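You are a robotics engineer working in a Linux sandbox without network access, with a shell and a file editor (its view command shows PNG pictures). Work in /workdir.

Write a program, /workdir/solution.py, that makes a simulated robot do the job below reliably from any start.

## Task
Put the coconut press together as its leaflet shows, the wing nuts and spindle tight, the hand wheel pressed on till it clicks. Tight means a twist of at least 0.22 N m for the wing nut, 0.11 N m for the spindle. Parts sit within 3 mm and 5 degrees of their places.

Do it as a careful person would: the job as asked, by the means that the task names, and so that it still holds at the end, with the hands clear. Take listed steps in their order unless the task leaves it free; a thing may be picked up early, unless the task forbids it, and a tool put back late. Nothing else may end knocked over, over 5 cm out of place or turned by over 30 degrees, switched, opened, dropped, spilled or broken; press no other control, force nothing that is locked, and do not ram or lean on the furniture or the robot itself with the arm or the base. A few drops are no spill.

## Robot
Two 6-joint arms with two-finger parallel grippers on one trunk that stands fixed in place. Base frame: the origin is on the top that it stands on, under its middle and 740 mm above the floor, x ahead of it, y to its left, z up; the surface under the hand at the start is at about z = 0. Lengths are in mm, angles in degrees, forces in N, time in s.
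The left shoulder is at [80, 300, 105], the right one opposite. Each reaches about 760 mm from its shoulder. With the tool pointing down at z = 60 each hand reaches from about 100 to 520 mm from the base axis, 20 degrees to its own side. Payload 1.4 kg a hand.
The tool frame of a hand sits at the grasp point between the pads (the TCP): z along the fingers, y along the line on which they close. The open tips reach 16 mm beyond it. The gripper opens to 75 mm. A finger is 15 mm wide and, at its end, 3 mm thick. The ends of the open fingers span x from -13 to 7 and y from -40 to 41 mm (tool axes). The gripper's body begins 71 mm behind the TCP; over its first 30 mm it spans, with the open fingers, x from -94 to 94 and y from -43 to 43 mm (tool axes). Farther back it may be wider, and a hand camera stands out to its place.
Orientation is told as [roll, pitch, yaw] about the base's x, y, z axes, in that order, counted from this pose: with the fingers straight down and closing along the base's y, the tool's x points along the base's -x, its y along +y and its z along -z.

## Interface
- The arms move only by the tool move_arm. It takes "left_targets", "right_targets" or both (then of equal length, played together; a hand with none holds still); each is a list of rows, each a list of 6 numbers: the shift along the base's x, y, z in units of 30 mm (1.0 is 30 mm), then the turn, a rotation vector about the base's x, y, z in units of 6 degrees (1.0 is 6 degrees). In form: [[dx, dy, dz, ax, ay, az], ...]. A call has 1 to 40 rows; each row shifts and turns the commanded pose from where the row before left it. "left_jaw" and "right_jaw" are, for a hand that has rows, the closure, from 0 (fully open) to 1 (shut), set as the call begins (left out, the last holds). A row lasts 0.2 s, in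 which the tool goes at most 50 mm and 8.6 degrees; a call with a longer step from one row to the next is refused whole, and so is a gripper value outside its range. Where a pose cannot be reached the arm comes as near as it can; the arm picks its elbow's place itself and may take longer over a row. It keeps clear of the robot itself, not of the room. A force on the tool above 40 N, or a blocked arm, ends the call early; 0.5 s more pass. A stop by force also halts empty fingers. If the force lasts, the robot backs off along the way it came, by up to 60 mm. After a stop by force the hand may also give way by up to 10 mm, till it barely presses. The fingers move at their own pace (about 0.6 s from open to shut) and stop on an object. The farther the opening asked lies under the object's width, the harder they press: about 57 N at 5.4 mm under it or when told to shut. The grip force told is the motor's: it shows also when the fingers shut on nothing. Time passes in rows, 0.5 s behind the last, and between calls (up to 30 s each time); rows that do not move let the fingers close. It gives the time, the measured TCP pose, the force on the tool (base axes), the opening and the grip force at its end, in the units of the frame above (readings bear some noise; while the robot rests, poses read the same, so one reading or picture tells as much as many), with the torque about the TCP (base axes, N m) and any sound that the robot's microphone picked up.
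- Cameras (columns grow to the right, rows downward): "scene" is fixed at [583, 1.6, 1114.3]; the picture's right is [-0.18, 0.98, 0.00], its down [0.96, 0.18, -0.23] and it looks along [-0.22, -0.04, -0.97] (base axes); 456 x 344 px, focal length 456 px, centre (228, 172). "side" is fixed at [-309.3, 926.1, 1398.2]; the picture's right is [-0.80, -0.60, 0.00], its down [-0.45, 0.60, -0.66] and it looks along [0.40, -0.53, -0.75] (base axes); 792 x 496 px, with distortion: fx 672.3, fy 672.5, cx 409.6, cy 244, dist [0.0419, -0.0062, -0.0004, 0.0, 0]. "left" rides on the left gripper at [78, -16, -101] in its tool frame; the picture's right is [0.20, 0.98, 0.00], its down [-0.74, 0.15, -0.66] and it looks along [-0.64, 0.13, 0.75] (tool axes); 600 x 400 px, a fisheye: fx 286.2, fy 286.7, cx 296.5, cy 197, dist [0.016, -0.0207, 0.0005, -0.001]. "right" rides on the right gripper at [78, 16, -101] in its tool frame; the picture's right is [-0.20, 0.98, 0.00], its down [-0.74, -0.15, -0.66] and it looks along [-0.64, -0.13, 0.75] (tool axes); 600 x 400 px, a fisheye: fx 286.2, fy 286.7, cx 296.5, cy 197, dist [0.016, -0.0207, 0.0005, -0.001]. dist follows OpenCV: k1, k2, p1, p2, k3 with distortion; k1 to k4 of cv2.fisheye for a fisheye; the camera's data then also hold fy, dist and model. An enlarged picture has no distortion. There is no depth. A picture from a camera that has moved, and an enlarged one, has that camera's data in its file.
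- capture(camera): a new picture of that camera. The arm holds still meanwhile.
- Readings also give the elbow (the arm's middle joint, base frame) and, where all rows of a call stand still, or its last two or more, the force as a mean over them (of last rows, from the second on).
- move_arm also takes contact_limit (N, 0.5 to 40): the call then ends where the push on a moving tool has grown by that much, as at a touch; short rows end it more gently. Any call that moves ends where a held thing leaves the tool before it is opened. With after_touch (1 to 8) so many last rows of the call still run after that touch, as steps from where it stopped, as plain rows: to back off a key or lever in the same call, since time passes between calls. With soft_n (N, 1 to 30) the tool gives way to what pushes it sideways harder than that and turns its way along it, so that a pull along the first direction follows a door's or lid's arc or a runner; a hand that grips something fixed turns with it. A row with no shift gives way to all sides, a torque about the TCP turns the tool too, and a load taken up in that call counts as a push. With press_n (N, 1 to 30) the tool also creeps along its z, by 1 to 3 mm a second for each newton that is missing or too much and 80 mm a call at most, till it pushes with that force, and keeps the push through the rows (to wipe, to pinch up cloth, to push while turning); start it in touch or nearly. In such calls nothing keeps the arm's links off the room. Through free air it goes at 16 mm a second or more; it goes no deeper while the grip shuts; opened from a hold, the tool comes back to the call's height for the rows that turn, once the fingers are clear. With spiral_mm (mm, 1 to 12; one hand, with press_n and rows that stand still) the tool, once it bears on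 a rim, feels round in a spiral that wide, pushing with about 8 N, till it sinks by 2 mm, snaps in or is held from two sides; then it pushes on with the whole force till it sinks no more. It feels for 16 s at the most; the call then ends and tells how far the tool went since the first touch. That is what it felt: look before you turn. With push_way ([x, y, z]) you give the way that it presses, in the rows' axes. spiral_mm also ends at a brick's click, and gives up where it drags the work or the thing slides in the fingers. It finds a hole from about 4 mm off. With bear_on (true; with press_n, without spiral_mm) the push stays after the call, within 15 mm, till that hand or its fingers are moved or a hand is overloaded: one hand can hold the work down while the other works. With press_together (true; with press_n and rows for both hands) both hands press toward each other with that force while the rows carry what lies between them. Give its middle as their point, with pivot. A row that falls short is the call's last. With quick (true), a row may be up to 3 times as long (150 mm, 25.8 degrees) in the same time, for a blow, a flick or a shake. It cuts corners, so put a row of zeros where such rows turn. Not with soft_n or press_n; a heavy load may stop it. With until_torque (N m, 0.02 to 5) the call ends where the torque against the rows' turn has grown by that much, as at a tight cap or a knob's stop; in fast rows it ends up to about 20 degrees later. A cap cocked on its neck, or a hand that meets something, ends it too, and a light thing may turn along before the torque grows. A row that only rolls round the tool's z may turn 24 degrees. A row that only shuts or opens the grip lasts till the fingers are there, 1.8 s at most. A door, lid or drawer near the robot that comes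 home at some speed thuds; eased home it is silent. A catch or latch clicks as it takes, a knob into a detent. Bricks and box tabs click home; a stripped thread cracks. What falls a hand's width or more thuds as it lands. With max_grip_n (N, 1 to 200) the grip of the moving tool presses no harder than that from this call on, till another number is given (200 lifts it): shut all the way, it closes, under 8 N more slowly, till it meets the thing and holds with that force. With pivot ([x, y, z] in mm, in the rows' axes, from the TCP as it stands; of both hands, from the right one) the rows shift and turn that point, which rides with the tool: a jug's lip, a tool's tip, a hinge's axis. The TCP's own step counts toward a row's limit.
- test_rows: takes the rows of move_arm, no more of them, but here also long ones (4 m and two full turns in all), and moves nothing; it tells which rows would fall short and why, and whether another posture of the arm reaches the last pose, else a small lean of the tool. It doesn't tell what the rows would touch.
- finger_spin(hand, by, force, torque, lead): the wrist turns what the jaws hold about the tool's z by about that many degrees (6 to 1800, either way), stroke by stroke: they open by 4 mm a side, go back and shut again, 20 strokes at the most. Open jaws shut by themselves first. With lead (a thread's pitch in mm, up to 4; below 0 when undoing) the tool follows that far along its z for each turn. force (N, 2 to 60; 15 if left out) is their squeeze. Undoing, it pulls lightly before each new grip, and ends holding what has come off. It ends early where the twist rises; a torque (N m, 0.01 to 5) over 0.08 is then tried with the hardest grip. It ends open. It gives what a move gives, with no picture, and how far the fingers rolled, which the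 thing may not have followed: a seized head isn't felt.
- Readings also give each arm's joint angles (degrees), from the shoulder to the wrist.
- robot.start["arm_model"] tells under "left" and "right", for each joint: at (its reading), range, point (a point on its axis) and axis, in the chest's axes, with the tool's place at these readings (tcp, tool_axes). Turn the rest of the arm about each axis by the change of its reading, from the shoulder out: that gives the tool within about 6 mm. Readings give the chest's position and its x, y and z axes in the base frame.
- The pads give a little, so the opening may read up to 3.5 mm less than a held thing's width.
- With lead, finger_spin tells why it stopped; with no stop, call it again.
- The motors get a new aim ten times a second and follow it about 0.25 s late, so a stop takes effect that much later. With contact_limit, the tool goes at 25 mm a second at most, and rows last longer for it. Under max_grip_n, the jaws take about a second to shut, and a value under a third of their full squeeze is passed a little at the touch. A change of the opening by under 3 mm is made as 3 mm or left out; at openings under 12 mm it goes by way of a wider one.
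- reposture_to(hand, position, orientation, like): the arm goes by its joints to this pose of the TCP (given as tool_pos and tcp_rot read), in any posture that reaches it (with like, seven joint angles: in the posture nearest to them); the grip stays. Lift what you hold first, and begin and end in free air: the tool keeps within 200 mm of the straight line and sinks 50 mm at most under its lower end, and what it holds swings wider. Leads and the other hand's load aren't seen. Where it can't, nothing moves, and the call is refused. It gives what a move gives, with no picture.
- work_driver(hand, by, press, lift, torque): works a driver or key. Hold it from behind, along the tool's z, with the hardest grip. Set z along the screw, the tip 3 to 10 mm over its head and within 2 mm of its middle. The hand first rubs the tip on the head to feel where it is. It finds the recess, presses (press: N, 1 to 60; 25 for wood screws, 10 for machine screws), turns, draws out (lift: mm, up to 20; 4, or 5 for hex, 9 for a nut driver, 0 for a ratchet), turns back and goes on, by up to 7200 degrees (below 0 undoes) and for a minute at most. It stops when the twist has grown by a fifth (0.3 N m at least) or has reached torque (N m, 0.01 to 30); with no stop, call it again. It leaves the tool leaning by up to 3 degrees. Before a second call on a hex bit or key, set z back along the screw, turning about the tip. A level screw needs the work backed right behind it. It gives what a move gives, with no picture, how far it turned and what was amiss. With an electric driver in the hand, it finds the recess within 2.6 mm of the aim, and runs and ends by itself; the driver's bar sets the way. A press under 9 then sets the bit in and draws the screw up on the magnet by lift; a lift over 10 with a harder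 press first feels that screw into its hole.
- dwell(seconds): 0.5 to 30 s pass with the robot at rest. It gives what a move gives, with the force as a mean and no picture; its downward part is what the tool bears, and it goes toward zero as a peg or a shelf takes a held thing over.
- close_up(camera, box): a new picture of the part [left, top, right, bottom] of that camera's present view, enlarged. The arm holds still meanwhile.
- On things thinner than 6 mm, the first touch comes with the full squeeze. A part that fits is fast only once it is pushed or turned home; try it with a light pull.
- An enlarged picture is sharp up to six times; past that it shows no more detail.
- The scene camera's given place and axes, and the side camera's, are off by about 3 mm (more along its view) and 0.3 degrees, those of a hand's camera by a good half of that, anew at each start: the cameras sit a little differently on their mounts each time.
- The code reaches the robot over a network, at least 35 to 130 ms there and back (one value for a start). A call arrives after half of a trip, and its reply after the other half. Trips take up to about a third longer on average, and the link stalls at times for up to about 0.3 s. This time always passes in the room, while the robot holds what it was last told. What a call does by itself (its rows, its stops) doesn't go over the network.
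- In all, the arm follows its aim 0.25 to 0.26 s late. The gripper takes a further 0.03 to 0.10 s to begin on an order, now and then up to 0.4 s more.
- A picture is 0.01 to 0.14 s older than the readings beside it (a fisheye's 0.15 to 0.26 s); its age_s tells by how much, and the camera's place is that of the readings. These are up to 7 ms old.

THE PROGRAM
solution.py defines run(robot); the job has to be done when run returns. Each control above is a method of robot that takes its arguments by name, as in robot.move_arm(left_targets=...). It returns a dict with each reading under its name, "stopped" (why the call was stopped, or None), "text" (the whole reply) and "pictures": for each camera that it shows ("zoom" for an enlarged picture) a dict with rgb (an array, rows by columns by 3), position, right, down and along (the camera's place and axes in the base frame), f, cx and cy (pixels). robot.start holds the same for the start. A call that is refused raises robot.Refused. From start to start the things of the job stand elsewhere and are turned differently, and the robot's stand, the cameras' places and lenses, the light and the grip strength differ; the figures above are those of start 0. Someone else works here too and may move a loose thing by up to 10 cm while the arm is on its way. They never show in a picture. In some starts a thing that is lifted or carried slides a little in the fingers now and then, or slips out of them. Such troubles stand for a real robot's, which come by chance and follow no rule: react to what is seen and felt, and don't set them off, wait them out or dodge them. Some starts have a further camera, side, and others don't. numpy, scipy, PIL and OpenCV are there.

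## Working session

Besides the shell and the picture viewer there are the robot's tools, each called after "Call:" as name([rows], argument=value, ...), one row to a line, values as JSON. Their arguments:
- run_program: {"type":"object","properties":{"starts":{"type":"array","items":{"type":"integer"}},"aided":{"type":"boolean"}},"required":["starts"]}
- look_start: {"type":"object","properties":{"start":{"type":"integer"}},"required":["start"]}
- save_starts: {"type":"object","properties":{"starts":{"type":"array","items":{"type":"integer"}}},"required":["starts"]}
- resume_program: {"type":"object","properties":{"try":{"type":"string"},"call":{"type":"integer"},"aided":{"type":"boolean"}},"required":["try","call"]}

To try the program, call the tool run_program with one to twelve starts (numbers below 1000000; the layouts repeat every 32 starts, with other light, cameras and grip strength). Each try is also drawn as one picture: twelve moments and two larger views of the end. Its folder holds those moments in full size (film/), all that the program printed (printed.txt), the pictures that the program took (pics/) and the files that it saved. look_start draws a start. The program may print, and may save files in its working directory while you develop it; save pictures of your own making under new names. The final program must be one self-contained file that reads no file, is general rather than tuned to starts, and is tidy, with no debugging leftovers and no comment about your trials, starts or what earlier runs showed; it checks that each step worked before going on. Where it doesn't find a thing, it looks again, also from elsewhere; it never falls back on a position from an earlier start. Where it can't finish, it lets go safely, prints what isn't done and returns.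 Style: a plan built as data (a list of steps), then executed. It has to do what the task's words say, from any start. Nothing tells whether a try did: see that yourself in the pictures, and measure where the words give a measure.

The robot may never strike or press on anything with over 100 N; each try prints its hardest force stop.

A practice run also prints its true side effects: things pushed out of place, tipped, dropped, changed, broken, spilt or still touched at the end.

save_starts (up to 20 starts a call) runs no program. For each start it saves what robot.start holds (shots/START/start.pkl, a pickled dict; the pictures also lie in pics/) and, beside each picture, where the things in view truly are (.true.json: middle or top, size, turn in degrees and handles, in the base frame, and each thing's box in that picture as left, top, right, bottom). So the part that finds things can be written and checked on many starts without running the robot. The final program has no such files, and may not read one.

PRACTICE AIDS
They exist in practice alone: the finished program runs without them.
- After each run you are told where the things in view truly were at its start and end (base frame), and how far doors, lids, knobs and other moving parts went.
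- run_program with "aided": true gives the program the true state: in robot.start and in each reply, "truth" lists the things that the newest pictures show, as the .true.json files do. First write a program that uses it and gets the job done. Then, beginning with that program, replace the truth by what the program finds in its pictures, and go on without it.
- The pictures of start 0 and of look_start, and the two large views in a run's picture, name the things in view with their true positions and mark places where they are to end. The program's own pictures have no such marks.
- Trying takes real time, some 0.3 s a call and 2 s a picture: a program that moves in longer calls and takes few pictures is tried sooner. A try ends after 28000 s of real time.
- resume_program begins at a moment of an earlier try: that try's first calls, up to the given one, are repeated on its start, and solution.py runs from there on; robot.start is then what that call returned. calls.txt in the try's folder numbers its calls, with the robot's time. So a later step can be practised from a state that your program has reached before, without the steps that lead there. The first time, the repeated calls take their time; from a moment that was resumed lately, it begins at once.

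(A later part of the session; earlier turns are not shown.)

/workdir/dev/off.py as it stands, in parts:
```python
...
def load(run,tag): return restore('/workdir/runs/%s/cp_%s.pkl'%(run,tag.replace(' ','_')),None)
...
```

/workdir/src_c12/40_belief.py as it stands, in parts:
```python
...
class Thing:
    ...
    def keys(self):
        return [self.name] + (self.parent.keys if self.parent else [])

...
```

```bash
cd /workdir && cat src/85_skills.py
```

```text
# ---------------------------------------------------------------- picking and placing

class Step:
    """A part and its seat, a frame on a support (None: the table); free: its turn about the vertical is free.

    gates: the heights above the seat at which the part has to pass something closely;
    slack: how exactly it has to be aimed there; leeway: how far it may be set toward the middle of the stand;
    finish: the Worker's method that ends the step; beside: other parts that show where the seat is;
    thread: its pitch, its turns and the twist that is tight.
    """

    def __init__(self, part, support, seat, gates, slack, leeway=0.0, free=True, finish="set_down", beside=(),
                 thread=(0, 0, 0)):
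        self.part, self.support, self.offset, self.gates = part, support, seat, gates
        self.slack, self.leeway, self.free, self.finish, self.beside = slack, leeway, free, finish, beside
        self.pitch, self.turns, self.torque = thread

    def tolerance(self, thing):
        lean = np.clip(100 / thing.shape.radius, 1, 2)
        turn = 8 if self.free else np.degrees(self.slack / thing.shape.radius) + 0.2
        return np.array([self.slack, self.slack, 2.5, lean, lean, turn])


class Planner(Retriever):
    """Chooses arm and grip for a step."""

    def seat(self, step):
        if not step.support:
            return step.offset
        seat = self.world[step.support].pose() @ step.offset
        inward = (self.world["stand"].pose() - seat)[:3, 3] * [1, 1, 0]
        return shifted(seat, unit(inward) * min(np.linalg.norm(inward), step.leeway))

    def unbar(self):
        for arm in self.arms:
            arm.barred.clear()

    def table_merits(self, arm, thing, poses, which):
        """Merits of some grips on a thing that would lie at each of the poses: (pose, grip, like turn of the part)."""
        grips = grips_of(thing)
        tools = poses[:, None, None] @ alike(thing.kind) @ grips.frames[which, None]
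        merits, level = np.full(tools.shape[:3], -1.0), np.abs(tools[..., 2, 1]) < 0.14
        gaps = np.broadcast_to(grips.openings[which, None], merits.shape)
        merits[level] = Room(self.world, arm, (thing,), alone=True).merits(tools[level], gaps[level], (0, 15, 30))
        return merits

    def pick_merits(self, arm, thing):
        """Merits of each grip (rows) on a thing as it lies, for each like turn of it (columns)."""
        grips, room = grips_of(thing), Room(self.world, arm, alone=True)
        tools, need = thing.pose() @ alike(thing.kind) @ grips.frames[:, None], 0.5 if thing.fallen else 1
        if thing.askew():
            return room.merits(tools, grips.openings[:, None], (0, 15, 30, 50), True, need)
        merits = room.merits(tools, grips.openings[:, None], (0, 15, 30), False, need)
        return np.where(np.abs(tools[..., 2, 1]) < 0.17, merits, -1)

    def seat_merits(self, arm, step):
        """Merits of each grip (rows) for each way (columns) in which the part may be turned at its seat."""
        thing, seat, top = self.world[step.part], self.seat(step), max(step.gates)
        grips, ways = grips_of(thing), turns(15) if step.free else alike(thing.kind)
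        room = Room(self.world, arm, (thing,), [] if step.free else [(thing.shape, seat)], True)
        lifts = (top - 5, top + 22) if step.pitch else (0, top / 2 + 6, top + 22)
        merits = room.merits(seat @ ways @ grips.frames[:, None], grips.openings[:, None], lifts)
        merits[~grips.firm] = -1
        if step.pitch:
            merits = np.min([np.roll(merits, k, 1) for k in range(4)], axis=0)
        return merits, ways

    def best(self, arm, thing, pick, place, ways, which=slice(None)):
        """The best choice from the merits of picking (grip, like turn) and of placing (grip, way)."""
        grips, a, b = grips_of(thing), pick.max(1), place.max(1)
        merit = np.where(np.minimum(a, b) > 0, np.minimum(a, b) + 0.2 * (a + b) - grips.costs[which] + 1.5, 0)
        g = merit.argmax()
        like, row = alike(thing.kind)[pick[g].argmax()], np.arange(len(grips.frames))[which][g]
        return grips.choice(merit[g], arm, row, like @ grips.frames[row], ways[place[g].argmax()] @ inv(like))

    def choose(self, step):
        thing = self.world[step.part]
        return max((self.best(arm, thing, self.pick_merits(arm, thing), *self.seat_merits(arm, step))
                    for arm in self.arms), key=lambda choice: choice.merit)

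    def free_places(self, thing, rest, count):
        """Poses at random in which the thing would lie at rest on bare table, well clear of all else."""
        world = self.world
        cells = AREA[(ndimage.distance_transform_edt(world.top) * CELL > 45) & (world.bare > 0)]
        cells = cells[np.min([np.linalg.norm(cells - arm.base[:2], axis=1) for arm in self.arms], axis=0) < 470]
        cells = cells[self.random.integers(len(cells), size=40 * count)]
        poses = frame(np.c_[cells, np.zeros(len(cells))], spin(2, self.random.uniform(0, 360, len(cells)))) @ rest
        skin = thing.shape.skin[::len(thing.shape.skin) // 60 + 1]
        balls = placed(poses, np.c_[skin, np.zeros(len(skin))])
        bare = ndimage.map_coordinates(world.bare, np.moveaxis(balls[..., :2] - AREA[0, 0], -1, 0) / CELL, order=0)
        clear = Room(world, self.arms[0], (thing,)).apart(balls[..., :3].reshape(-1, 3)).reshape(len(poses), -1)
        poses = poses[(clear.min(1) > 22) & bare.all(1)][:count]
        if not len(poses):
            raise Trouble("no free place on the table")
        return poses

    def onward(self, step, poses):
        """For each pose on the table, the merit of the best grip that takes the part from there to its seat."""
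        thing, best = self.world[step.part], np.zeros(len(poses))
        for arm in self.arms:
            place = self.seat_merits(arm, step)[0]
            which = leading(thing, place)
            merits = np.minimum(self.table_merits(arm, thing, poses, which).max(2), place[which].max(1))
            best = np.maximum(best, (merits - 0.5 * grips_of(thing).costs[which]).max(1, initial=0))
        return best

    def relay(self, step):
        """The choice that best takes the part to a better place on the table, and the step to that place."""
        thing, found = self.world[step.part], []
        poses = self.free_places(thing, thing.kind.rest, 250)
        onward = self.onward(step, poses)
        order = np.argsort(-onward)[:60]
        for arm in self.arms:
            pick = self.pick_merits(arm, thing)
            which = leading(thing, np.where(grips_of(thing).within(62, thing.kind.rest)[:, None], pick, -1))
            for k, place in zip(order, self.table_merits(arm, thing, poses[order], which)) if which else ():
                choice = self.best(arm, thing, pick[which], place, alike(thing.kind), which)
                merit = choice.merit and max(choice.merit + onward[k] - 1.3, (choice.merit + onward[k]) / 20)
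                found.append((choice._replace(merit=merit), poses[k]))
        choice, pose = max(found, key=lambda entry: entry[0].merit, default=(Choice(0, *[None] * 5), None))
        return choice, Step(step.part, None, pose, (0,), 4, free=False)

    def airy_tools(self, arm, thing):
        """Tool frames at random in which the arm would hold a thing in free air, between the arms."""
        count, room = 9000, Room(self.world, arm, (thing,), alone=True)
        turn, pitch, roll = self.random.uniform((-180, 0, -180), (180, 150, 180), (count, 3)).T
        tools = frame(self.random.uniform((200, -170, 130), (480, 170, 380), (count, 3)),
                      spin(2, turn) @ spin(1, -pitch) @ spin(2, roll) @ DOWN)
        tools = tools[arm.ease(joints_for(tools, arm.base)) > 12]
        return tools[(room.clearance(joints_for(tools, arm.base)) > 35)
                     & (room.apart(tools[:, :3, 3]) > min(1.4 * thing.shape.radius, 50))]

    def meetings(self, giver, thing):
        """Ways to pass a thing to the other hand, which can set it down right: (merit, both choices, its pose)."""
        grips, taker, likes = grips_of(thing), giver.other, alike(thing.kind)
        pick, airy = self.pick_merits(giver, thing), self.airy_tools(giver, thing)
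        rows = np.repeat(np.flatnonzero(grips.within(36, thing.kind.rest)), len(likes))
        takes = np.resize(likes, (len(rows), 4, 4)) @ grips.frames[rows]
        hands = np.array([placed(T, taker.hand(grips.openings[k])) for T, k in zip(takes, rows)])
        for g in leading(thing, pick):
            give = likes[pick[g].argmax()] @ grips.frames[g]
            apart = nearest(placed(give, giver.hand(grips.openings[g])), hands)
            worth = np.minimum(apart, 8) / 8 - grips.costs[rows] - 0.3 * takes[:, :3, 2] @ give[:3, 2]
            few = [k for k in np.argsort(-worth) if apart[k] > 2][:40]
            tools = airy[:, None] @ inv(give) @ takes[few]
            ease = np.min([taker.ease(joints_for(tools @ frame(-back * Z), taker.base)) for back in (0, 60)], axis=0)
            merit = np.where(ease > 8, np.minimum(ease, 25) / 25 + worth[few] + pick[g].max() + 3, 0)
            for i, k in zip(*np.unravel_index(np.argsort(-merit, axis=None)[:min(30, (merit > 0).sum())], merit.shape)):
                yield (merit[i, k], grips.choice(1, giver, g, give), grips.choice(1, taker, rows[few[k]], takes[few[k]]),
                       airy[i] @ inv(give))

    def meeting(self, thing):
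        """The best way to pass a thing from hand to hand: both choices and its pose in the air."""
        ways = [way for giver in self.arms for way in self.meetings(giver, thing)]
        for _, give, take, pose in sorted(ways, key=lambda way: -way[0]):
            room = Room(self.world, take.arm, (thing,))
            room.beware_of(give.arm.balls(joints_for(pose @ give.grip, give.arm.base), give.opening))
            if (room.merits(pose @ take.grip[None], take.opening, (0, 30, 60), True) > 0.5).all() \
                    and room.apart(apply(pose, thing.shape.skin)).min() > 25:
                return give, take, pose
        raise Trouble(f"no hand gets at the {thing.name} as it lies")


def leading(thing, merits):
    """The numbers of the best few grips."""
    return [g for g in np.argsort(grips_of(thing).costs - merits.max(1) + 9 * (merits.max(1) <= 0))[:10]
            if merits[g].max() > 0]


class Worker(Planner):
    IN_HAND = [3, 1, 3, 3, 5, 3]

    def hover(self, thing, tool, up=Z):
        """The lift of the tool at which its fingertips are well above the thing."""
        return min(((apply(thing.pose(), thing.shape.corners) - tool[:3, 3]) @ up).max() + 42, 70)

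    def pick(self, thing, choice):
        world, arm = self.world, choice.arm
        up = -(thing.pose() @ choice.grip)[:3, 2] if thing.askew() else Z
        tool = lambda lift: shifted(thing.pose() @ choice.grip, lift * up)
        high, arm.opening = self.hover(thing, tool(0), up), choice.opening
        arm.barred.append(tool(0))
        self.go_over(arm, tool(0), high, up)
        missing, lay = self.missing(), thing.local
        world.orient(arm)
        if self.missing() != missing or not (world.look_at if thing.parent else world.confirm)(arm.camera, thing) \
                or thing.local is not lay:
            raise Trouble(f"things are not as they were at the {thing.name}")
        if not (Room(world, arm, (thing,)).spare(joints_for(tool(0), arm.base), arm.opening) > 0.4
                and arm.reaches(arm.line(tool(-1)))):
            raise Trouble(f"the hand cannot get to the {thing.name} this way")
        arm.glide(arm.line(tool(high - 20)), pace=10)
        if world.look_at(arm.camera, thing) == 0:
            raise Trouble(f"the {thing.name} is not where it was")
        arm.settle(tool(high - 20), PAD, [3, 3, 6, 3, 3, 3], 3)
        arm.glide(arm.line(tool(0)), pace=10)
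        world.look_at(arm.camera, thing)
        if arm.settle(tool(0), PAD, [1.6, 1.6, 1.4, 2.5, 2.5, 3], 4)[1] > 2.2:
            raise Trouble(f"the fingers do not get round the {thing.name}")
        arm.jaws(0, rows=7, max_grip_n=grips_of(thing).force)
        trace("gripped", thing.name, arm.gap, arm.squeeze)
        if not choice.width - 4.5 < arm.gap < choice.width + 4:
            raise Trouble(f"the fingers did not get the {thing.name}")
        arm.held, arm.width = thing, arm.gap
        arm.drag.carry(min(thing.shape.radius / 350, 0.2))
        thing.hang_on(arm, [0.8, 1.2, 0.8, 1.5, 1.5, 1.5], self.IN_HAND)
        if arm.other.held:
            arm.other.held = None
            self.let_go(arm.other, endwise=True)
        else:
            self.rise(arm, 35)
        self.check_hold(arm)
        arm.barred.pop()

    def check_hold(self, arm):
        thing = arm.held
        self.world.belief.loosen(thing.name, [0.1, 0.05, 0.1, 0.1, 0.2, 0.1])
        if not self.world.look_at(arm.camera, thing):
            raise Trouble(f"the {thing.name} is not in the hand as it was")
        trace("hold", thing.name, arm.gap, arm.squeeze, self.world.belief[thing.name])

    def measure(self, arm, step):
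        """Look at the held part and at its seat with every camera that can see them."""
        world, thing = self.world, arm.held
        self.check_hold(arm)
        if step.support:
            around = [world[name] for name in (step.support, *step.beside)]
            points = np.vstack([apply(T, thing.shape.corners * [1.25, 1.25, 1]) for T in (thing.pose(), self.seat(step))])
            world.look(arm.camera, around, points)
            for camera in world.fixed:
                world.look(camera, [*around, thing], points)
            trace("relative", thing.name, (inv(self.seat(step)) @ thing.pose())[:3, 3], lean_of(thing.pose()), "sd", np.sqrt(np.diag(thing.seen_from(world[step.support])[1])))

    def height(self, step):
        return self.world[step.part].pose()[2, 3] - self.seat(step)[2, 3]

    def misfit(self, step):
        """How far the part is from its seat, or from its thread, in multiples of what will do."""
        thing = self.world[step.part]
        T = inv(self.seat(step)) @ thing.pose()
        turn = 0 if step.free else wrap(yaw_of(T), 360 / thing.kind.fold)
        return max(np.hypot(*T[:2, 3]) / 2.2, (T[2, 3] - step.turns * step.pitch) / 2.4, -T[2, 3] / 4,
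                   lean_of(T) / 4, abs(turn) / 4)

    def clicked(self):
        return any(sound in arm.heard for arm in self.arms for sound in ("snap", "click"))

    def seated(self, step):
        return self.clicked() if step.finish == "press_on" else self.misfit(step) < 1

    def align(self, arm, step, tool, gate, fine=1.0):
        """Hold the part just over a gate, exactly in line with its seat."""
        thing = arm.held
        arm.glide(arm.line(tool(gate + 4)), pace=8, free=gate == step.gates[0])
        for _ in range(3):
            self.measure(arm, step)
            foot = (inv(arm.pose()) @ thing.pose())[:3, 3]
            if not arm.settle(tool(gate + 4), foot, fine * step.tolerance(thing))[0]:
                break

    def bring(self, arm, step, way):
        """Carry the held part over its seat; gives the tool's frame for each height of the part above it."""
        thing = arm.held
        tool = lambda lift: shifted(self.seat(step) @ way @ inv(thing.pose()) @ arm.pose(), lift * Z)
        over = tool(step.gates[0])
        self.go(arm, shifted(over, min(22, arm.headroom(over)) * Z))
        self.world.orient(arm)
        self.measure(arm, step)
        self.align(arm, step, tool, step.gates[0])
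        return tool

    def lower(self, arm, step, tool):
        """Lower the held part through its gates."""
        thing = arm.held
        for gate in step.gates:
            for attempt in range(5):
                if attempt or gate != step.gates[0]:
                    self.align(arm, step, tool, gate)
                arm.glide(arm.line(tool(max(gate - 7 - 2 * attempt, -3))), pace=5, free=False)
                self.check_hold(arm)
                trace("gate", gate, self.height(step), arm.force, (inv(self.seat(step)) @ thing.pose())[:2, 3])
                if self.height(step) < gate - 3:
                    break
            else:
                raise Trouble(f"the {thing.name} does not go in")

    def set_down(self, arm, step, tool):
        thing, world = arm.held, self.world
        if step.support:
            self.lower(arm, step, tool)
        goal = 0.0
        for _ in range(20):
            goal = max(self.height(step) - 12, -2.5) if goal > -2.5 else goal - self.height(step)
            arm.glide(arm.line(tool(goal)), pace=5, free=False, still=2)
            trace("down", goal, self.height(step), arm.force, (inv(self.seat(step)) @ thing.pose())[:2, 3])
            if self.height(step) > goal + 8 or (goal <= -2.5 and self.height(step) < 1.2):
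                break
        self.measure(arm, step)
        if self.height(step) > 5:
            raise Trouble(f"the {thing.name} does not go down")
        if step.support and np.linalg.norm((thing.pose() - self.seat(step))[:2, 3]) > 1:
            self.align(arm, step, tool, -3, 0.7)
        self.release(arm, world["stand"] if step.support else None)
        seen = [world.look_at(camera, thing, [world[step.support]] if step.support else [])
                for camera in (arm.camera, *world.fixed)]
        trace("placed", thing.name, seen, (inv(self.seat(step)) @ thing.pose())[:3, 3], lean_of(thing.pose()), "in stand", (inv(world["stand"].pose()) @ thing.pose())[:3, 3])
        if not any(seen):
            raise Trouble(f"the {thing.name} is not where it was put")

    def release(self, arm, parent):
        arm.held.hang_on(parent, [0.7, 0.7, 0.7, 0.7, 0.7, 1], [2, 2, 2, 2, 2, 2])
        arm.held = None
        self.let_go(arm)

    def let_go(self, arm, endwise=False):
        arm.jaws(arm.opening, rows=3)
        arm.drag.carry(0)
        self.rise(arm, *(45, -arm.pose()[:3, 2]) if endwise else (20,))

    def carry_out(self, step, choice):
        trace("choose", step.part, step.support, choice.arm.name, choice.merit, choice.width, lean_of(DOWN @ choice.grip[:3, :3]), self.seat(step)[:3, 3])
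        self.clear_for(choice.arm)
        self.pick(self.world[step.part], choice)
        getattr(self, step.finish)(choice.arm, step, self.bring(choice.arm, step, choice.way))

    def turn_over(self, step):
        """Pass the part from one hand to the other, and set it down the right way up."""
        thing = self.world[step.part]
        give, take, pose = self.meeting(thing)
        trace("meeting", give.arm.name, give.width, take.width, pose[:3, 3], lean_of(pose), (pose @ give.grip)[:3, 2], (pose @ take.grip)[:3, 2])
        self.clear_for(give.arm)
        self.pick(thing, give)
        self.go(give.arm, pose @ inv(thing.pose()) @ give.arm.pose())
        self.check_hold(give.arm)
        self.pick(thing, take)
        self.lay_down(take.arm, step)

    def take_to_seat(self, step):
        """Take the part to its seat, by way of a better place on the table where no good grip does it at once."""
        thing, choice = self.world[step.part], self.choose(step)
        for count in range(4):
            if choice.merit > (0 if count else 1.6):
                break
            first, relay = self.relay(step)
            if first.merit > (choice.merit and choice.merit + 0.25):
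                self.carry_out(relay, first)
            elif thing.askew() and not choice.merit:
                self.turn_over(step)
            else:
                break
            choice = self.choose(step)
        if choice.merit <= 0:
            self.unbar()
            raise Trouble(f"no grip takes the {step.part} to its seat")
        self.carry_out(step, choice)

    def lay_down(self, arm, step):
        """Put the held part on a free place on the table, as it usually lies if the hand can."""
        thing, ways, hold = arm.held, alike(arm.held.kind), inv(arm.held.pose()) @ arm.pose()
        for rest in (thing.kind.rest, thing.kind.resting(DOWN @ hold[:3, :3].T)):
            poses = self.free_places(thing, rest, 150)
            tools = poses[:, None] @ ways @ hold
            merits = Room(self.world, arm, alone=True).merits(tools, arm.opening, (0, 15, 30))
            if merits.max() > 0:
                break
            thing.fallen = True
        worth = np.where(merits > 0, merits + self.onward(step, poses)[:, None] - np.abs(tools[..., 2, 1]), -9)
        k, way = np.unravel_index(worth.argmax(), worth.shape)
        aside = Step(step.part, None, poses[k], (0,), 4, free=False)
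        self.clear_for(arm)
        self.rise(arm, 10)
        self.set_down(arm, aside, self.bring(arm, aside, ways[way]))

    def suppose_seated(self, step, yaw=0.0):
        self.world[step.part].put(step.offset @ flat(0, 0, yaw, step.turns * step.pitch), [1] * 6,
                                  self.world[step.support], [3, 3, 4, 4, 4, 30 if step.free else 5])

    def unload(self, arm, step):
        """Be rid of the held part: let go of it at its seat or lay it down, if it is still in the hand."""
        world, thing = self.world, arm.held
        arm.jaws(None)
        if arm.gap < 1.5 or (arm.gap < arm.width - 4 and arm.squeeze < 3):
            arm.held, thing.fallen, T = None, True, inv(self.seat(step)) @ thing.pose()
            if np.hypot(*T[:2, 3]) < 40:
                self.suppose_seated(step, yaw_of(T))
            else:
                world.lose(thing)
            return self.let_go(arm)
        thing.play = 2.5 * np.array(self.IN_HAND)
        world.look_at(arm.camera, thing)
        if self.seated(step) or self.misfit(step) < 1:
            self.release(arm, world["stand"])
        else:
            self.lay_down(arm, step)

    def recover(self, step):
        """After trouble: get the hands empty and clear, and see where the part is."""
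        thing = self.world[step.part]
        for arm in sorted(self.arms, key=lambda arm: bool(arm.held)):
            if arm.held:
                self.unload(arm, step)
            elif Room(self.world, arm).clearance(arm.joints()) < 12:
                self.let_go(arm, endwise=thing.known and thing.askew())
        if thing.known and thing.parent:
            self.recheck(thing)
        if thing.known and thing.parent and self.height(step) < -5:
            self.world.lose(thing)
        thing.sure = False
```

```bash
cd /workdir && sed -n 95,193p src/20_parts.py; grep -h "leaflet" runs/034_start*/trace.txt | grep -E "examine|look" | cut -c1-140 | awk 'NR%3==0' | head -30
```

```text
    return Shape([hub], [core], [beneath(10.7), beneath(5.5)], bends)


def make_leaflet():
    """A board that leans back along x."""
    face = [(-96, -210, 3), (-96, 210, 3), (56, 210, 263), (56, -210, 263)]
    return Shape([], [face + [(x, y, z) for x, z in ((96, 0), (62, 260)) for y in (-210, 210)]], [loop(face)])


class Kind:
    """What a part looks like and how it may lie.

    colours: points in the part with the colour that they show;
    fold: how often it repeats in a turn about its z (0 for a round part);
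    rest: the turn from upright in which it usually lies on the table;
    doubt: how far from where its colours show it has to be looked for;
    sign: the one small piece, if any, by which its turn is told; reversible: whether it fits either way up.
    """

    def __init__(self, shape, colours, fold=0, rest=(0, 0, 0), doubt=None, sign=None, reversible=False):
        self.shape, self.fold, self.sign, self.reversible = shape, fold, sign, reversible
        self.doubt = doubt or np.clip(0.45 * shape.radius, 12, 32)
        self.colours = [(name, np.array(points, float)) for name, points in colours.items()]
        self.rest = self.resting(rot(rest))
        self.period = 360 if any(rest) else 360 / fold if fold else 0       # the turn after which it looks the same

    def resting(self, R):
        """The pose in which it touches the table when it is turned by R."""
        middle = R @ [0, 0, self.shape.centre[2]]
        return frame((-middle[0], -middle[1], -(self.shape.corners @ R[2]).min()), R)

    def marks(self):
        """The coloured points of the part lying at rest, and points of the table around it."""
        marks = [(name, apply(self.rest, points)) for name, points in self.colours]
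        if all(name != "table" for name, _ in marks):
            z = marks[0][1][:, 2].mean()
            foot, ways = apply(self.rest, self.shape.corners)[:, :2], circle(1, 0, 16)[:, :2]
            foot = foot[(ways @ foot.T).argmax(1)] + (6 + z / 2) * ways
            foot = np.vstack([foot, foot[:1]])
            run = np.r_[0, np.cumsum(np.linalg.norm(np.diff(foot, axis=0), axis=1))]
            at = np.arange(16) / 16 * run[-1]
            marks.append(("table", np.c_[np.interp(at, run, foot[:, 0]), np.interp(at, run, foot[:, 1]), [z] * 16]))
        return marks


def rings(*sizes):
    return np.vstack([circle(r, z, 8) for r, z in sizes])


KINDS = {
    "stand": Kind(make_stand(), {"wood": box((-95, -45, 0, 45, 95), (-62, 0, 62), (DECK,)),
                                 "pale": box((-95, -50, 50, 95), (-127, -110), (PLATE,))}, 1),
    "leaflet": Kind(make_leaflet(), {"print": [(-96 + 152 * t, y, 3 + 260 * t) for t in (0.1, 0.35, 0.6, 0.85)
                                               for y in (-180, -110, -35, 35, 110, 180)],
                                     "table": [(-108, y, 0) for y in range(-200, 201, 50)]
                                     + [(-85, y, 0) for y in (-235, -225, 225, 235)]},
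                    fold=12, doubt=120),                    # it faces the robot, so few turns need trying
    "pan": Kind(make_pan(), {"pale": np.vstack([rings((58, 10), (25, 4)), box((-3, 3), (-75, -90), (6,))])}, 1,
                sign=Shape([], *spout_pieces())),
    "crossbar": Kind(make_crossbar(), {"red": box((-100, -70, -45, -25, 25, 45, 70, 100), (-9, 9), (10,))}, 2),
    "piston": Kind(turned((0, 0, 0), (42.4, 0, 0), (43.4, 3, 1), (43.4, 26, 1), (11.9, 26, 1), (11.9, 44.5, 1),
                          (10.5, 46, 1), (0, 46, 0)), {"blue": rings((37, 16), (18, 24))}),
    "sieve": Kind(turned((0, 0, 0), (43, 0, 1), (43, 3.4, 0), (41.4, 5, 0), (8, 5, 1), (8, 18, 1), (5, 21, 1),
                         (0, 21, 0), lines=[beneath(4.5)]), {"brass": rings((37, 4), (18, 4))}),
    "bag": Kind(turned((0, 0, 0), (35.5, 0, 0), (39.5, 3, 0), (40.6, 9, 0), (41.25, 22, 0), (40.7, 36, 0),
                       (39.5, 42, 0), (33, 46.4, 0), (20, 48.8, 0), (10.6, 51.9, 1), (10.6, 54, 0), (12.9, 65.7, 1),
                       (0, 65.7, 0)), {"cream": rings((33, 32), (16, 48))}),
    "cylinder": Kind(turned((45, 0, 0), *bead(46.4, 1.6, 1.5, -75, 45), (47, 3.2, 0), (47, 84.8, 0),
                            *bead(46.4, 86.4, 1.5, -45, 195), (45, 84.8, 0), (45, 0, 0)),
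                     {"steel": rings((40, 20), (40, 72), (20, 48))}, reversible=True),
    "block": Kind(turned((0, 0, 0), (31.8, 0, 1), (31.8, 28, 1), (7.85, 28, 1), (7.4, 27, 0), (7.4, 2, 0)),
                  {"wood": rings((26, 16), (17, 24))}),
    "beaker": Kind(turned((0, 0, 0), (20.8, 0, 0), (22.5, 1.8, 0), (25.55, 36.9, 0), (26.3, 36.9, 1), (26.3, 38.9, 1),
                          (24.2, 38.9, 1), (21.3, 2.3, 1), (0, 2.3, 0)), {"grey": rings((17, 24), (8, 16))}),
    "wheel": Kind(make_wheel(), {"black": rings((19, 20), (8, 20))}, 6),
    "nut": Kind(make_nut(), {"brass": np.vstack([circle(7.5, 12, 6), box((-17, -12, 12, 17), (0,), (16,))])}, 2),
    "spindle": Kind(turned((0, 0, 0), (4.5, 0, 1), (6.7, 4, 0), (6.7, 50, 0), (13.8, 50, 1), (13.8, 63.7, 1),
                           (4.95, 63.7, 0), (4.95, 73, 0), (3.6, 74.7, 1), (0, 74.7, 0)),
                    {"metal": np.vstack([box((0,), (0,), range(6, 72, 8)), box((0,), (-8, 8), (54, 60))])},
                    rest=(0, 81.7, 0)),
}

# The middle and the spread of: red over blue, green over both and brightness (as logarithms,
# against the table top), and the amount of fine detail.
COLOURS = {
    "table": ((0, 0, -0.1, 0), (0.11, 0.055, 0.55, 1)),
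    "wood": ((0.8, -0.07, -0.45, 0), (0.4, 0.11, 0.6, 1)),
    "brass": ((1.0, 0.15, -0.35, 0), (0.55, 0.14, 0.8, 1)),
    "red": ((1.15, -0.45, -0.7, 0), (0.6, 0.25, 0.65, 1)),
    "blue": ((-0.55, -0.05, -0.3, 0), (0.33, 0.1, 0.6, 1)),
    "pale": ((0.29, -0.045, 0.25, 0), (0.15, 0.06, 0.65, 1)),
    "cream": ((0.41, -0.02, 0.2, 0), (0.12, 0.05, 0.6, 1)),
    "grey": ((0.32, -0.04, -0.25, 0), (0.15, 0.06, 0.6, 1)),
    "black": ((0.26, -0.04, -1.15, 0), (0.18, 0.08, 0.5, 1)),
    "steel": ((0.08, -0.02, -0.75, 0.07), (0.18, 0.07, 0.55, 0.06)),
    "metal": ((0.23, -0.04, -0.25, 0.07), (0.15, 0.06, 0.95, 0.055)),
    "print": ((0.38, -0.04, 0, 0.07), (0.28, 0.12, 0.9, 0.052)),
}
GLOSSY = ("pale", "cream")                  # these may glare white
5 0 examine scene leaflet 1.00 0.86 128 [648.77 70.98 -0.00] ov0004
5 0 examine scene leaflet 1.00 0.88 129 [595.66 78.98 -0.00] ov0004
5 0 examine scene leaflet 1.00 0.75 132 [650.98 -228.85 -0.00] ov0004
5 0 examine scene leaflet 1.00 0.87 129 [645.87 78.98 -0.00] ov0004
6 0 examine scene leaflet 0.70 1.00 148 [641.87 -224.17 -0.00] ov0005
6 0 examine scene leaflet 1.00 0.80 111 [542.98 -71.57 0.00] ov0005
5 0 examine scene leaflet 1.00 0.92 119 [649.87 81.87 0.00] ov0004
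5 0 examine scene leaflet 0.95 0.92 131 [594.98 23.91 -0.00] ov0004
5 0 examine scene leaflet 1.00 0.50 100 [648.77 -16.09 -0.00] ov0004
5 0 examine scene leaflet 1.00 0.89 109 [643.66 -133.45 -0.00] ov0004
5 0 examine scene leaflet 1.00 1.00 137 [607.66 -290.55 -0.00] ov0004
```

```bash
cd /workdir && cat dev/off.py dev/why3.py dev/tr.sh dev/mk.sh; cat dev/t_plan.py; ls runs/034_start139 | grep -v "^ov" | head -40
```

```text
# offline: load(run,tag) -> Job from a checkpoint
exec(open('/workdir/dev/lib.py').read()); exec(open('/workdir/dev/harness.py').read())
def trace(*a,**k): pass
def load(run,tag): return restore('/workdir/runs/%s/cp_%s.pkl'%(run,tag.replace(' ','_')),None)
def step_of(n): return [s for s in PLAN if s.part==n][0]
def topview(w,focus=None,half=170,extra=(),arm_q=None,scale=None):
    W=w.world; c=np.array([350,0]) if focus is None else np.array(focus[:2]); half=half if focus is not None else 700
    k=scale or 330/half; n=int(2*half*k); im=np.full((n,n,3),255,np.uint8)
    px=lambda p:(np.c_[(c[1]-np.atleast_2d(p)[:,1]),(c[0]-np.atleast_2d(p)[:,0])]*k+n/2).astype(np.int32)
    for m,col in ((W.top,(235,235,235)),(W.bare,(255,235,215))):
        for u,v in px(AREA[m>0]): cv2.rectangle(im,(int(u-2*k),int(v-2*k)),(int(u+2*k),int(v+2*k)),col,-1)
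    for shape,pose in W.obstacles()+list(extra):
        for piece in shape.pieces: cv2.polylines(im,[cv2.convexHull(px(apply(pose,piece)))],True,(0,0,0),1)
    for n_,t in W.things.items():
        if t.known: cv2.putText(im,n_,tuple(int(v) for v in px(t.pose()[:3,3])[0]),0,.4,(0,0,255),1)
    if arm_q:
        for arm,q,gap in arm_q:
            for b in arm.balls(q,gap): cv2.circle(im,tuple(int(v) for v in px(b[:3])[0]),max(int(b[3]*k),1),(0,150,0),1)
    return im
exec(open('/workdir/dev/off.py').read())
for a_ in sys.argv[1:]:
    run,part=a_.split(':'); w=load(run,'end'); th=w.world[part]; w.unbar(); g=grips_of(th); tools=th.pose()@alike(th.kind)@g.frames[:,None]; best=[]
    for a in w.arms:
        room=Room(w.world,a,alone=True); q=joints_for(shifted(tools[...,None,:,:],np.c_[[0,15,30,50]]*-tools[...,None,:3,2]),a.base); e=a.ease(q).min(-1)
        for i,j in np.argwhere(e>2.5):
            b=a.balls(q[i,j],g.openings[i])[...,:-2,:]; sp=room.gaps(b)/np.interp(b[...,3],(2,8,20,46),(1.6,4,7,12)); l,m=np.unravel_index(sp.argmin(),sp.shape)
            best.append((sp.min(),a.name[0],i,int(g.tilts[i]),int(lean_of(DOWN@tools[i,j,:3,:3])*np.sign(tools[i,j,2,0]+1e-9)),l,np.round(b[l,m]).astype(int).tolist()))
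    best.sort(key=lambda x:-x[0]); print(run,part,th.middle().round(),th.pose()[:3,2].round(2),'low %.1f'%apply(th.pose(),th.shape.skin)[:,2].min(),len(best))
    for b in best[:5]: print('    %.1f %s #%d g%d w%d l%d %s'%b)
    print('  picks',[(w.pick_merits(a,th)>0).sum() for a in w.arms])
    t=time.time()
    try: give,take,pose=w.meeting(th); print('  meeting',give.arm.name,give.width,take.width,pose[:3,3],time.time()-t)
    except Trouble as e: print('  ',e,[len(list(w.meetings(a,th))) for a in w.arms])
#!/bin/bash
# tr.sh run from to [width]: the trace between two patterns, without the looks
grep -v -e ' look ' -e ' around ' -e examine -e ' find ' -e ' cmp ' -e ' stroke ' -e ' twist ' /workdir/runs/$1/trace.txt | sed -n "/$2/,/$3/p" | cut -c1-${4:-150}
#!/bin/bash
# mk.sh test.py [extra line]: build a development solution.py
cd /workdir; (for f in src/*.py; do cat $f; echo; echo; done; cat dev/harness.py; cat $1; echo "$2") > solution.py; python3 -c "import ast;ast.parse(open('/workdir/solution.py').read())"
RESUME = None; STEPS = range(11); QUIET = True
def run(robot):
    rb = Log(robot); w = None
    try:
        names = [s.part for s in PLAN]; steps = [PLAN[k] for k in STEPS]; step = None
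        if RESUME:
            w = restore('/workdir/runs/%s/cp_%s.pkl' % (RESUME[0], RESUME[1].replace(' ', '_')), rb); steps = [s for s in steps if names.index(s.part) >= names.index(RESUME[1])]
        else:
            w = Job(rb); w.get_ready(); compare(w.world); checkpoint(w, rb, 'begun')
        for step in steps:
            checkpoint(w, rb, step.part); ok = w.do(step); compare(w.world, [step.part, 'stand'])
            if not ok: print('NOT DONE', step.part); break
        checkpoint(w, rb, 'end'); w.stand_down(step)
    except Exception: traceback.print_exc()
    finally: rb.save()
calls.txt
cp_bag.pkl
cp_beaker.pkl
cp_begun.pkl
cp_crossbar.pkl
cp_cylinder.pkl
cp_end.pkl
cp_first_nut.pkl
cp_pan.pkl
cp_piston.pkl
cp_second_nut.pkl
cp_sieve.pkl
film
film.png
moves.pkl
pics
printed.txt
solution.py
trace.txt
```

```bash
cd /workdir && python3 - <<'EOF'
import pickle,numpy as np
m=pickle.load(open('runs/034_start139/moves.pkl','rb'))
print(type(m),len(m)); 
e=m[5]; print(type(e), (e.keys() if isinstance(e,dict) else [type(x) for x in e]))
EOF
dev/tr.sh 034_start139 'CHECKPOINT cylinder' 'CHECKPOINT piston' 170 | head -50
```

```text
<class 'list'> 622
<class 'tuple'> [<class 'int'>, <class 'str'>, <class 'dict'>, <class 'dict'>]
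345 394 CHECKPOINT cylinder 345
345 394 clutter [228.00 220.00 0.00] [564.00 620.00 90.00]
345 394 choose cylinder pan right 3.17 3 30.00 [388.09 -256.26 56.15]
351 404 settle 0 [0.56 -0.42 -0.14 -0.44 -0.06 0.26]
355 408 settle 2 [0.91 -0.24 -0.77 0.45 0.32 0.20]
356 410 gripped cylinder 3.20 50.40
358 413 hold cylinder 3.20 49.90 [0.10 -0.21 -0.92 0.64 -0.25 -0.72]
362 419 DROP cylinder [436.56 -244.15 210.47] lies [524.00 -174.00 67.00] tilt 136 z [-11.00 145.00]
362 419 TROUBLE cylinder injected drop drop:2836 < send:2829 < follow:1122 < glide:1154 < drive:1788 < go:1791
377 444 lose cylinder [388.10 -254.88 100.53]
380 449 leads cylinder [0.21 483.70 -239.01 16.00 0.14 359.36 -381.04 16.00 0.13 332.85 -385.19 16.00 0.12 373.40 -388.01 16.00 0.12 483.54 -240.96 16.00 0.09 312.01 -384
392 462 make out cylinder [483.70 -239.01 16.00] 0.10 [516.91 -274.03 111.80] 81.31 [0.69 0.32 0.48 0.31] ov0414
404 478 make out cylinder [359.36 -381.04 16.00] 0.11 [435.41 -313.92 -20.77] 79.78 [0.93 0.74 0.11 0.90] ov0435
416 496 make out cylinder [332.85 -385.19 16.00] 0.09 [367.49 -324.17 -10.92] 90.30 [1.00 1.00 0.08] ov0450
417 512 explore [228.00 -44.00] 5.54 right []
420 512 leads cylinder [0.14 238.80 -214.35 16.00 0.11 237.59 -209.83 16.00 0.06 322.52 -135.99 16.00]
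432 520 make out cylinder [238.80 -214.35 16.00] 0.04 [289.22 -209.83 151.62] 86.67 [0.71 0.47 0.62 0.38] ov0470
444 537 make out cylinder [237.59 -209.83 16.00] 0.14 [312.42 -184.08 -23.61] 113.26 [0.94 0.97 0.95] ov0484
456 555 make out cylinder [322.52 -135.99 16.00] 0.14 [354.18 -192.27 20.60] 87.41 [0.98 0.65 0.57] ov0496
457 566 explore [328.00 -444.00] 1.32 right []
460 566 leads cylinder [0.08 406.79 -376.01 16.00 0.08 185.09 -216.47 17.19 0.06 379.40 -375.09 30.24]
472 574 make out cylinder [406.79 -376.01 16.00] 0.15 [394.97 -324.94 26.78] 86.71 [1.00 0.98 1.00] ov0523
484 591 make out cylinder [185.09 -216.47 17.19] -0.16 [147.92 -247.61 23.86] 73.25 [0.40 0.21 0.32 0.31] ov0539
485 605 explore [652.00 -604.00] 0.87 right []
488 605 leads cylinder [0.09 383.80 -374.88 24.96 0.09 476.46 -371.97 53.85]
500 613 make out cylinder [476.46 -371.97 53.85] 0.75 [428.00 -319.54 97.03] 93.27 [0.77 0.55 0.85] ov0565
502 635 explore [548.00 64.00] 0.76 left []
505 635 leads cylinder []
509 646 leads cylinder [0.20 483.80 -237.38 16.00 0.13 439.76 -374.86 16.00 0.13 411.53 -397.20 16.00 0.11 350.32 -385.69 16.00 0.11 376.55 -380.73 16.00 0.11 312.07 -383
522 661 make out cylinder [483.80 -237.38 16.00] 0.08 [502.50 -221.78 14.69] 44.28 [0.69 0.40 0.59 0.44] ov0581
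534 678 make out cylinder [439.76 -374.86 16.00] 0.14 [411.77 -319.07 20.28] 109.44 [0.89 1.00 0.37 1.00] ov0597
534 678 explore [-12.00 392.00] 0.39 None []
534 678 explore [720.00 -304.00] 0.35 None []
534 678 explore [720.00 -192.00] 0.24 None []
536 700 explore [8.00 616.00] 0.24 left []
539 700 leads cylinder []
541 713 explore [652.00 -608.00] 0.19 right []
544 713 leads cylinder [0.21 492.35 -172.79 16.00 0.16 492.06 -179.52 16.00 0.12 493.00 -160.07 16.00]
556 724 make out cylinder [492.35 -172.79 16.00] 1.08 [519.91 -173.97 66.07] 43.18 [0.86 0.88 0.74 0.92] ov0613
556 724 clutter [228.00 220.00 0.00] [564.00 620.00 90.00]
556 724 choose cylinder pan right 3.17 3 30.00 [388.21 -256.18 56.22]
562 742 settle 0 [2.49 0.60 1.16 0.28 -0.27 -0.02]
564 744 settle 0 [0.15 -0.73 -0.93 0.00 -0.10 -0.14]
565 747 gripped cylinder 2.90 49.60
567 750 hold cylinder 2.90 50.50 [-1.69 2.09 -0.66 -1.45 -0.45 0.90]
570 756 hold cylinder 2.90 50.00 [-1.68 1.78 -0.66 -1.10 -0.58 0.98]
573 756 relative cylinder [2.56 2.16 90.01] 0.83 sd [0.23 0.25 0.33 0.15 0.13 2.38]
575 760 hold cylinder 2.90 50.50 [-1.68 1.60 -0.61 -1.07 -0.62 0.73]
578 760 relative cylinder [4.18 0.73 70.33] 1.02 sd [0.14 0.17 0.24 0.12 0.09 2.32]
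581 764 settle 3 [-0.01 -0.35 0.18 -0.07 0.35 -0.27]
```

```bash
cd /workdir && cat dev/harness.py | head -80
```

```text
# ---- development harness
import pickle, time, traceback, os, sys
np.set_printoptions(precision=2, suppress=True, linewidth=250)
NM = {'press stand':'stand','drip pan':'pan','sieve disc':'sieve','pulp bag':'bag','press cylinder':'cylinder','piston':'piston','enamel beaker':'beaker','spindle block':'block','wing nut':'nut','crossbar':'crossbar','hand wheel':'wheel','spindle':'spindle','press leaflet':'leaflet'}
DEV = dict(n=0, t=0.0, ov=0, truth={}, t0=time.time(), file=None, moves=[], pic=0)
class Log:
    def __init__(s, robot, first=0):
        s.r = robot; s.start = robot.start; s.Refused = robot.Refused; s.spent = {}; DEV['n'] = first; s.note(robot.start)
    def note(s, r):
        DEV['t'] = r.get('time', DEV['t']); DEV['pic'] += len(r.get('pictures') or {})
        tr = r.get('truth') or []
        if isinstance(tr, dict): tr = tr.get('things', [])
        for nm in {t['name'] for t in tr}:
            if nm in NM: DEV['truth'][NM[nm]] = [(DEV['n'], t) for t in tr if t['name'] == nm]
    def __getattr__(s, n):
        def f(**k):
            t = time.time(); r = getattr(s.r, n)(**k); a = s.spent.setdefault(n, [0, 0]); a[0] += 1; a[1] += time.time() - t
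            DEV['n'] += 1; s.note(r)
            if n not in ('capture', 'close_up'):
                DEV['moves'].append((DEV['n'], n, k, {a: b for a, b in r.items() if a != 'pictures'}))
                for key in r:
                    if 'sound' in key or 'hear' in key: trace('SOUND', key, r[key])
            return r
        return f
    def save(s):
        pickle.dump(DEV['moves'], open('moves.pkl', 'wb')); print({k: (v[0], round(v[1])) for k, v in s.spent.items()}, 'real', round(time.time() - DEV['t0']), 'cpu', round(time.process_time()), 'sim', DEV['t'])
def fmt(a):
    if isinstance(a, (float, np.floating)): return '%.2f' % a
    if isinstance(a, (np.ndarray, tuple, list)):
        try: return '[' + ' '.join('%.2f' % v for v in np.ravel(np.array(a, float))) + ']'
        except Exception: pass
    return str(a)
def trace(*a, fit=None, where=False):
    if where: a += (' < '.join('%s:%d' % (x.name, x.lineno) for x in traceback.extract_tb(sys.exc_info()[2])[::-1][:6]),)
    if DEV['file'] is None: DEV['file'] = open('trace.txt', 'w')
    tag = ''
    if fit is not None:
        DEV['ov'] += 1; tag = ' ov%04d' % DEV['ov']
        im = np.ascontiguousarray(fit.view.rgb.clip(0, 255).astype(np.uint8)[..., ::-1])
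        p = fit.visible(fit.view, fit.pose, 7)[0]
        for u, v in fit.view.project(p): cv2.circle(im, (int(u * 16), int(v * 16)), 14, (0, 0, 255), -1, cv2.LINE_AA, 4)
        cv2.putText(im, '%d ' % DEV['ov'] + ' '.join(fmt(x) for x in a[:5]), (4, 16), 0, 0.55, (0, 255, 255), 1, cv2.LINE_AA)
        cv2.imwrite('ov%04d.jpg' % DEV['ov'], im, [cv2.IMWRITE_JPEG_QUALITY, 80])
    DEV['file'].write('%d %.0f ' % (DEV['n'], DEV['t']) + ' '.join(fmt(x) for x in a) + tag + '\n'); DEV['file'].flush()
def compare(world, names=None):
    for name, th in world.things.items():
        if names and name not in names: continue
        tr = DEV['truth'].get(name.split()[-1])
        if not th.known: trace('cmp', name, 'UNKNOWN'); continue
        T = th.pose(); c = apply(T, th.shape.centre)
        if not tr: trace('cmp', name, c, 'no truth'); continue
        n, t = min(tr, key=lambda e: np.linalg.norm(np.array(e[1]['centre']) - c))
        trace('cmp', name, c, 'err', c - t['centre'], 'yaw', yaw_of(T), t['yaw'], 'lean', lean_of(T), t['tilt'], 'at', n)
def shared():
    d = {('g', k): v for k, v in globals().items() if isinstance(v, type) and v.__module__ == Shape.__module__}
    d.update({('k', k): v for k, v in KINDS.items()}); d.update({('s', k): v.shape for k, v in KINDS.items()})
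    d.update({('m', 0): ARM_FOOT, ('m', 1): MAST}); return d
def checkpoint(obj, rb, tag):
    ids = {id(v): k for k, v in shared().items()}; ids[id(rb)] = ('r', 0)
    class P(pickle.Pickler):
        def persistent_id(s, o): return ids.get(id(o))
    for arm in obj.arms: arm.reply = {k: v for k, v in arm.reply.items() if k != 'pictures'}
    P(open('cp_%s.pkl' % tag.replace(' ', '_'), 'wb')).dump((DEV['n'], obj)); trace('CHECKPOINT', tag, DEV['n'])
def restore(path, rb):
    d = shared(); d['r', 0] = rb
    class U(pickle.Unpickler):
        def persistent_load(s, k): return d[k]
    DEV['n'], obj = U(open(path, 'rb')).load()
    W = obj.world
    if not hasattr(W, 'vain'): W.vain = collections.defaultdict(list); W.odd = np.zeros(AREA.shape[:2], bool)
    for t in W.things.values():
        if not hasattr(t, 'fallen'): t.fallen, t.last = False, None
    for a in W.arms:
        if not hasattr(a, 'width'): a.width = 0.0
    return obj
```

```bash
cd /workdir && python3 - <<'EOF'
import pickle,numpy as np
m=pickle.load(open('runs/034_start139/moves.pkl','rb'))
last=None
for n,name,k,r in m:
    tr=r.get('truth') or []
    if isinstance(tr,dict): tr=tr.get('things',[])
    for t in tr:
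        if 'leaflet' in t['name']:
            c=np.r_[t['centre'],t['yaw']]
            if last is None or np.abs(c-last).max()>1: print(n,r.get('time'),c,name,r.get('stopped'),r['right_tool_pos'],r['right_force'],r['right_finger_gap']); last=c
for n,name,k,r in m:
    if 344<=n<=364: print(n,r.get('time'),name,r.get('stopped'),r['right_tool_pos'],r['right_tcp_rot'],r['right_force'],r['right_finger_gap'],[ (t['name'][:14],t['centre']) for t in (r.get('truth') or []) if 'leaf' in t['name'] or 'cyl' in t['name']])
EOF
cat dev/t_drop.py | head -60
```

```text
7 14.7 [ 608. -290.  133.  -89.] move_arm None [376.1, -300.1, 414.1] [2.4, -3.1, 5.0] 75.1
360 417.3 [ 644. -295.  133.  -93.] move_arm None [405.5, -202.6, 264.3] [6.0, 1.3, 5.8] 19.1
1092 1596.8 [644. 655. 133. -90.] move_arm None [365.5, -301.1, 430.4] [2.8, -1.1, 4.6] 75.1
1132 1672.9 [ 645. -296.  133.  -92.] move_arm None [365.3, -301.7, 426.6] [1.5, -0.4, 0.9] 75.1
346 401.1 move_arm None [465.5, 30.3, 141.0] [-5.4, -33.1, 77.8] [-10.0, -8.4, -5.3] 18.4 [('press cylinder', [510.0, 13.0, 44.0])]
CHANCE = 0.6; GATHER = True
class Askew(BaseException): pass
DROP = dict(armed=None, rng=None, count=0)
_send, _bring = Arm.send, Worker.bring
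def send(self, aims, gap=None, **options):
    if DROP['armed'] and self.held and len(aims) > 5:
        DROP['armed'] = None; k = min(int(DROP['rng'].integers(4, 10)), len(aims) - 1)
        _send(self, aims[:k], gap, **options); drop(self, aims[k:k + 1])
    return _send(self, aims, gap, **options)
def drop(arm, aims):
    name, at = arm.held.name, arm.held.middle()
    _send(arm, [*aims, aims[-1]], arm.opening); arm.jaws(0, rows=6); arm.robot.capture(camera='scene')
    t = true_of(name, at); DROP['last'] = t
    trace('DROP', name, at, 'lies', t['centre'], 'tilt', t['tilt'], 'z', t['foot_top_z'])
    raise Trouble('injected drop')
def true_of(name, at):
    return min((t for n, t in DEV['truth'][name.split()[-1]]), key=lambda t: np.linalg.norm(np.array(t['centre'][:2]) - at[:2]))
def bring(self, arm, step, way):
    if step.part in DROP['parts']: DROP['parts'].remove(step.part); DROP['armed'] = True
    return _bring(self, arm, step, way)
Arm.send, Worker.bring = send, bring
def askew(name, t):
    return t['foot_top_z'][0] > 3 or (abs(t['tilt'] - 82) > 5 if name == 'spindle' else t['tilt'] > 3)
def gather(w, thing):
    W, rb, rng = w.world, w.world.robot, DROP['rng']
    for arm in w.arms:
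        if arm.held: arm.held = None; w.let_go(arm)
    rb.capture(camera='scene'); t = true_of(thing.name, np.array(DROP['last']['centre'], float)); c = np.array(t['centre'], float)
    lost = thing.middle(); thing.sure = False; W.lose(thing)
    r = t['size'][0] / 2 if thing.name != 'crossbar' else 60
    W.ghosts[thing] = (turned((0, 0, 0), (r, 0, 0), (r, t['foot_top_z'][1], 0), (0, t['foot_top_z'][1], 0)), flat(*c[:2]))
    views = []
    def keep(camera):
        whole = rb.capture(camera=camera.name)['pictures'][camera.name]; aim = c + rng.normal(size=3) * [10, 10, 0]; s = thing.shape.radius + 30
        class R:
            def close_up(s, **k): r = rb.close_up(**k); s.p = r['pictures']['zoom']; return r
            def capture(s, **k): s.p = None; return {'pictures': {camera.name: whole}}
        W.robot = R(); W.robot.p = None
        try: W.picture(camera, aim + np.vstack([np.eye(3), -np.eye(3)]) * s); zoom = W.robot.p
        finally: W.robot = rb
        views.append(dict(camera=camera.name, pose=camera.pose(), whole=whole, zoom=zoom, aim=aim, balls=np.vstack([a.bulk() for a in w.arms]),
                          things={n: x.pose() for n, x in W.things.items() if x.known}))
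    for arm in w.arms: w.park(arm)
    for camera in W.fixed: keep(camera)
    for distance, steep in ((310, 1.0), (250, 1.0), (250, 0.0)):
        arm = w.face(c, distance, steep)
        if arm: W.orient(arm); keep(arm.camera)
    DROP['count'] += 1
    pickle.dump(dict(part=thing.name, truth=t, lost=lost, views=views, top=W.top, bare=W.bare, all={k: [e[1] for e in v] for k, v in DEV['truth'].items()}), open('sample_%d.pkl' % DROP['count'], 'wb'))
    trace('SAMPLE', DROP['count'], thing.name, t['centre'], t['tilt'])
def throw(w, step):
    """Drop a part so that it overlaps something."""
    W, rng = w.world, DROP['rng']; thing = W[step.part]
    choice = max((w.best(a, thing, w.table_merits(a, thing, thing.pose()[None])[0], *w.seat_merits(a, step)) for a in w.arms), key=lambda c: c.merit)
    if choice.merit <= 0: choice = w.relay(step)[0]
    if choice.merit <= 0: return
    arm = choice.arm; w.clear_for(arm); w.pick(thing, choice)
    hold = inv(thing.pose()) @ arm.pose(); R = (w.seat(step) @ choice.way)[:3, :3]
    others = [x for x in W.things.values() if x.known and x is not thing and x.name != 'leaflet' and x.parent is None] + [W['stand']] * 6
    room = Room(W, arm, alone=True)Traceback (most recent call last):
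  File "<stdin>", line 12, in <module>
KeyError: 'right_tool_pos'
```

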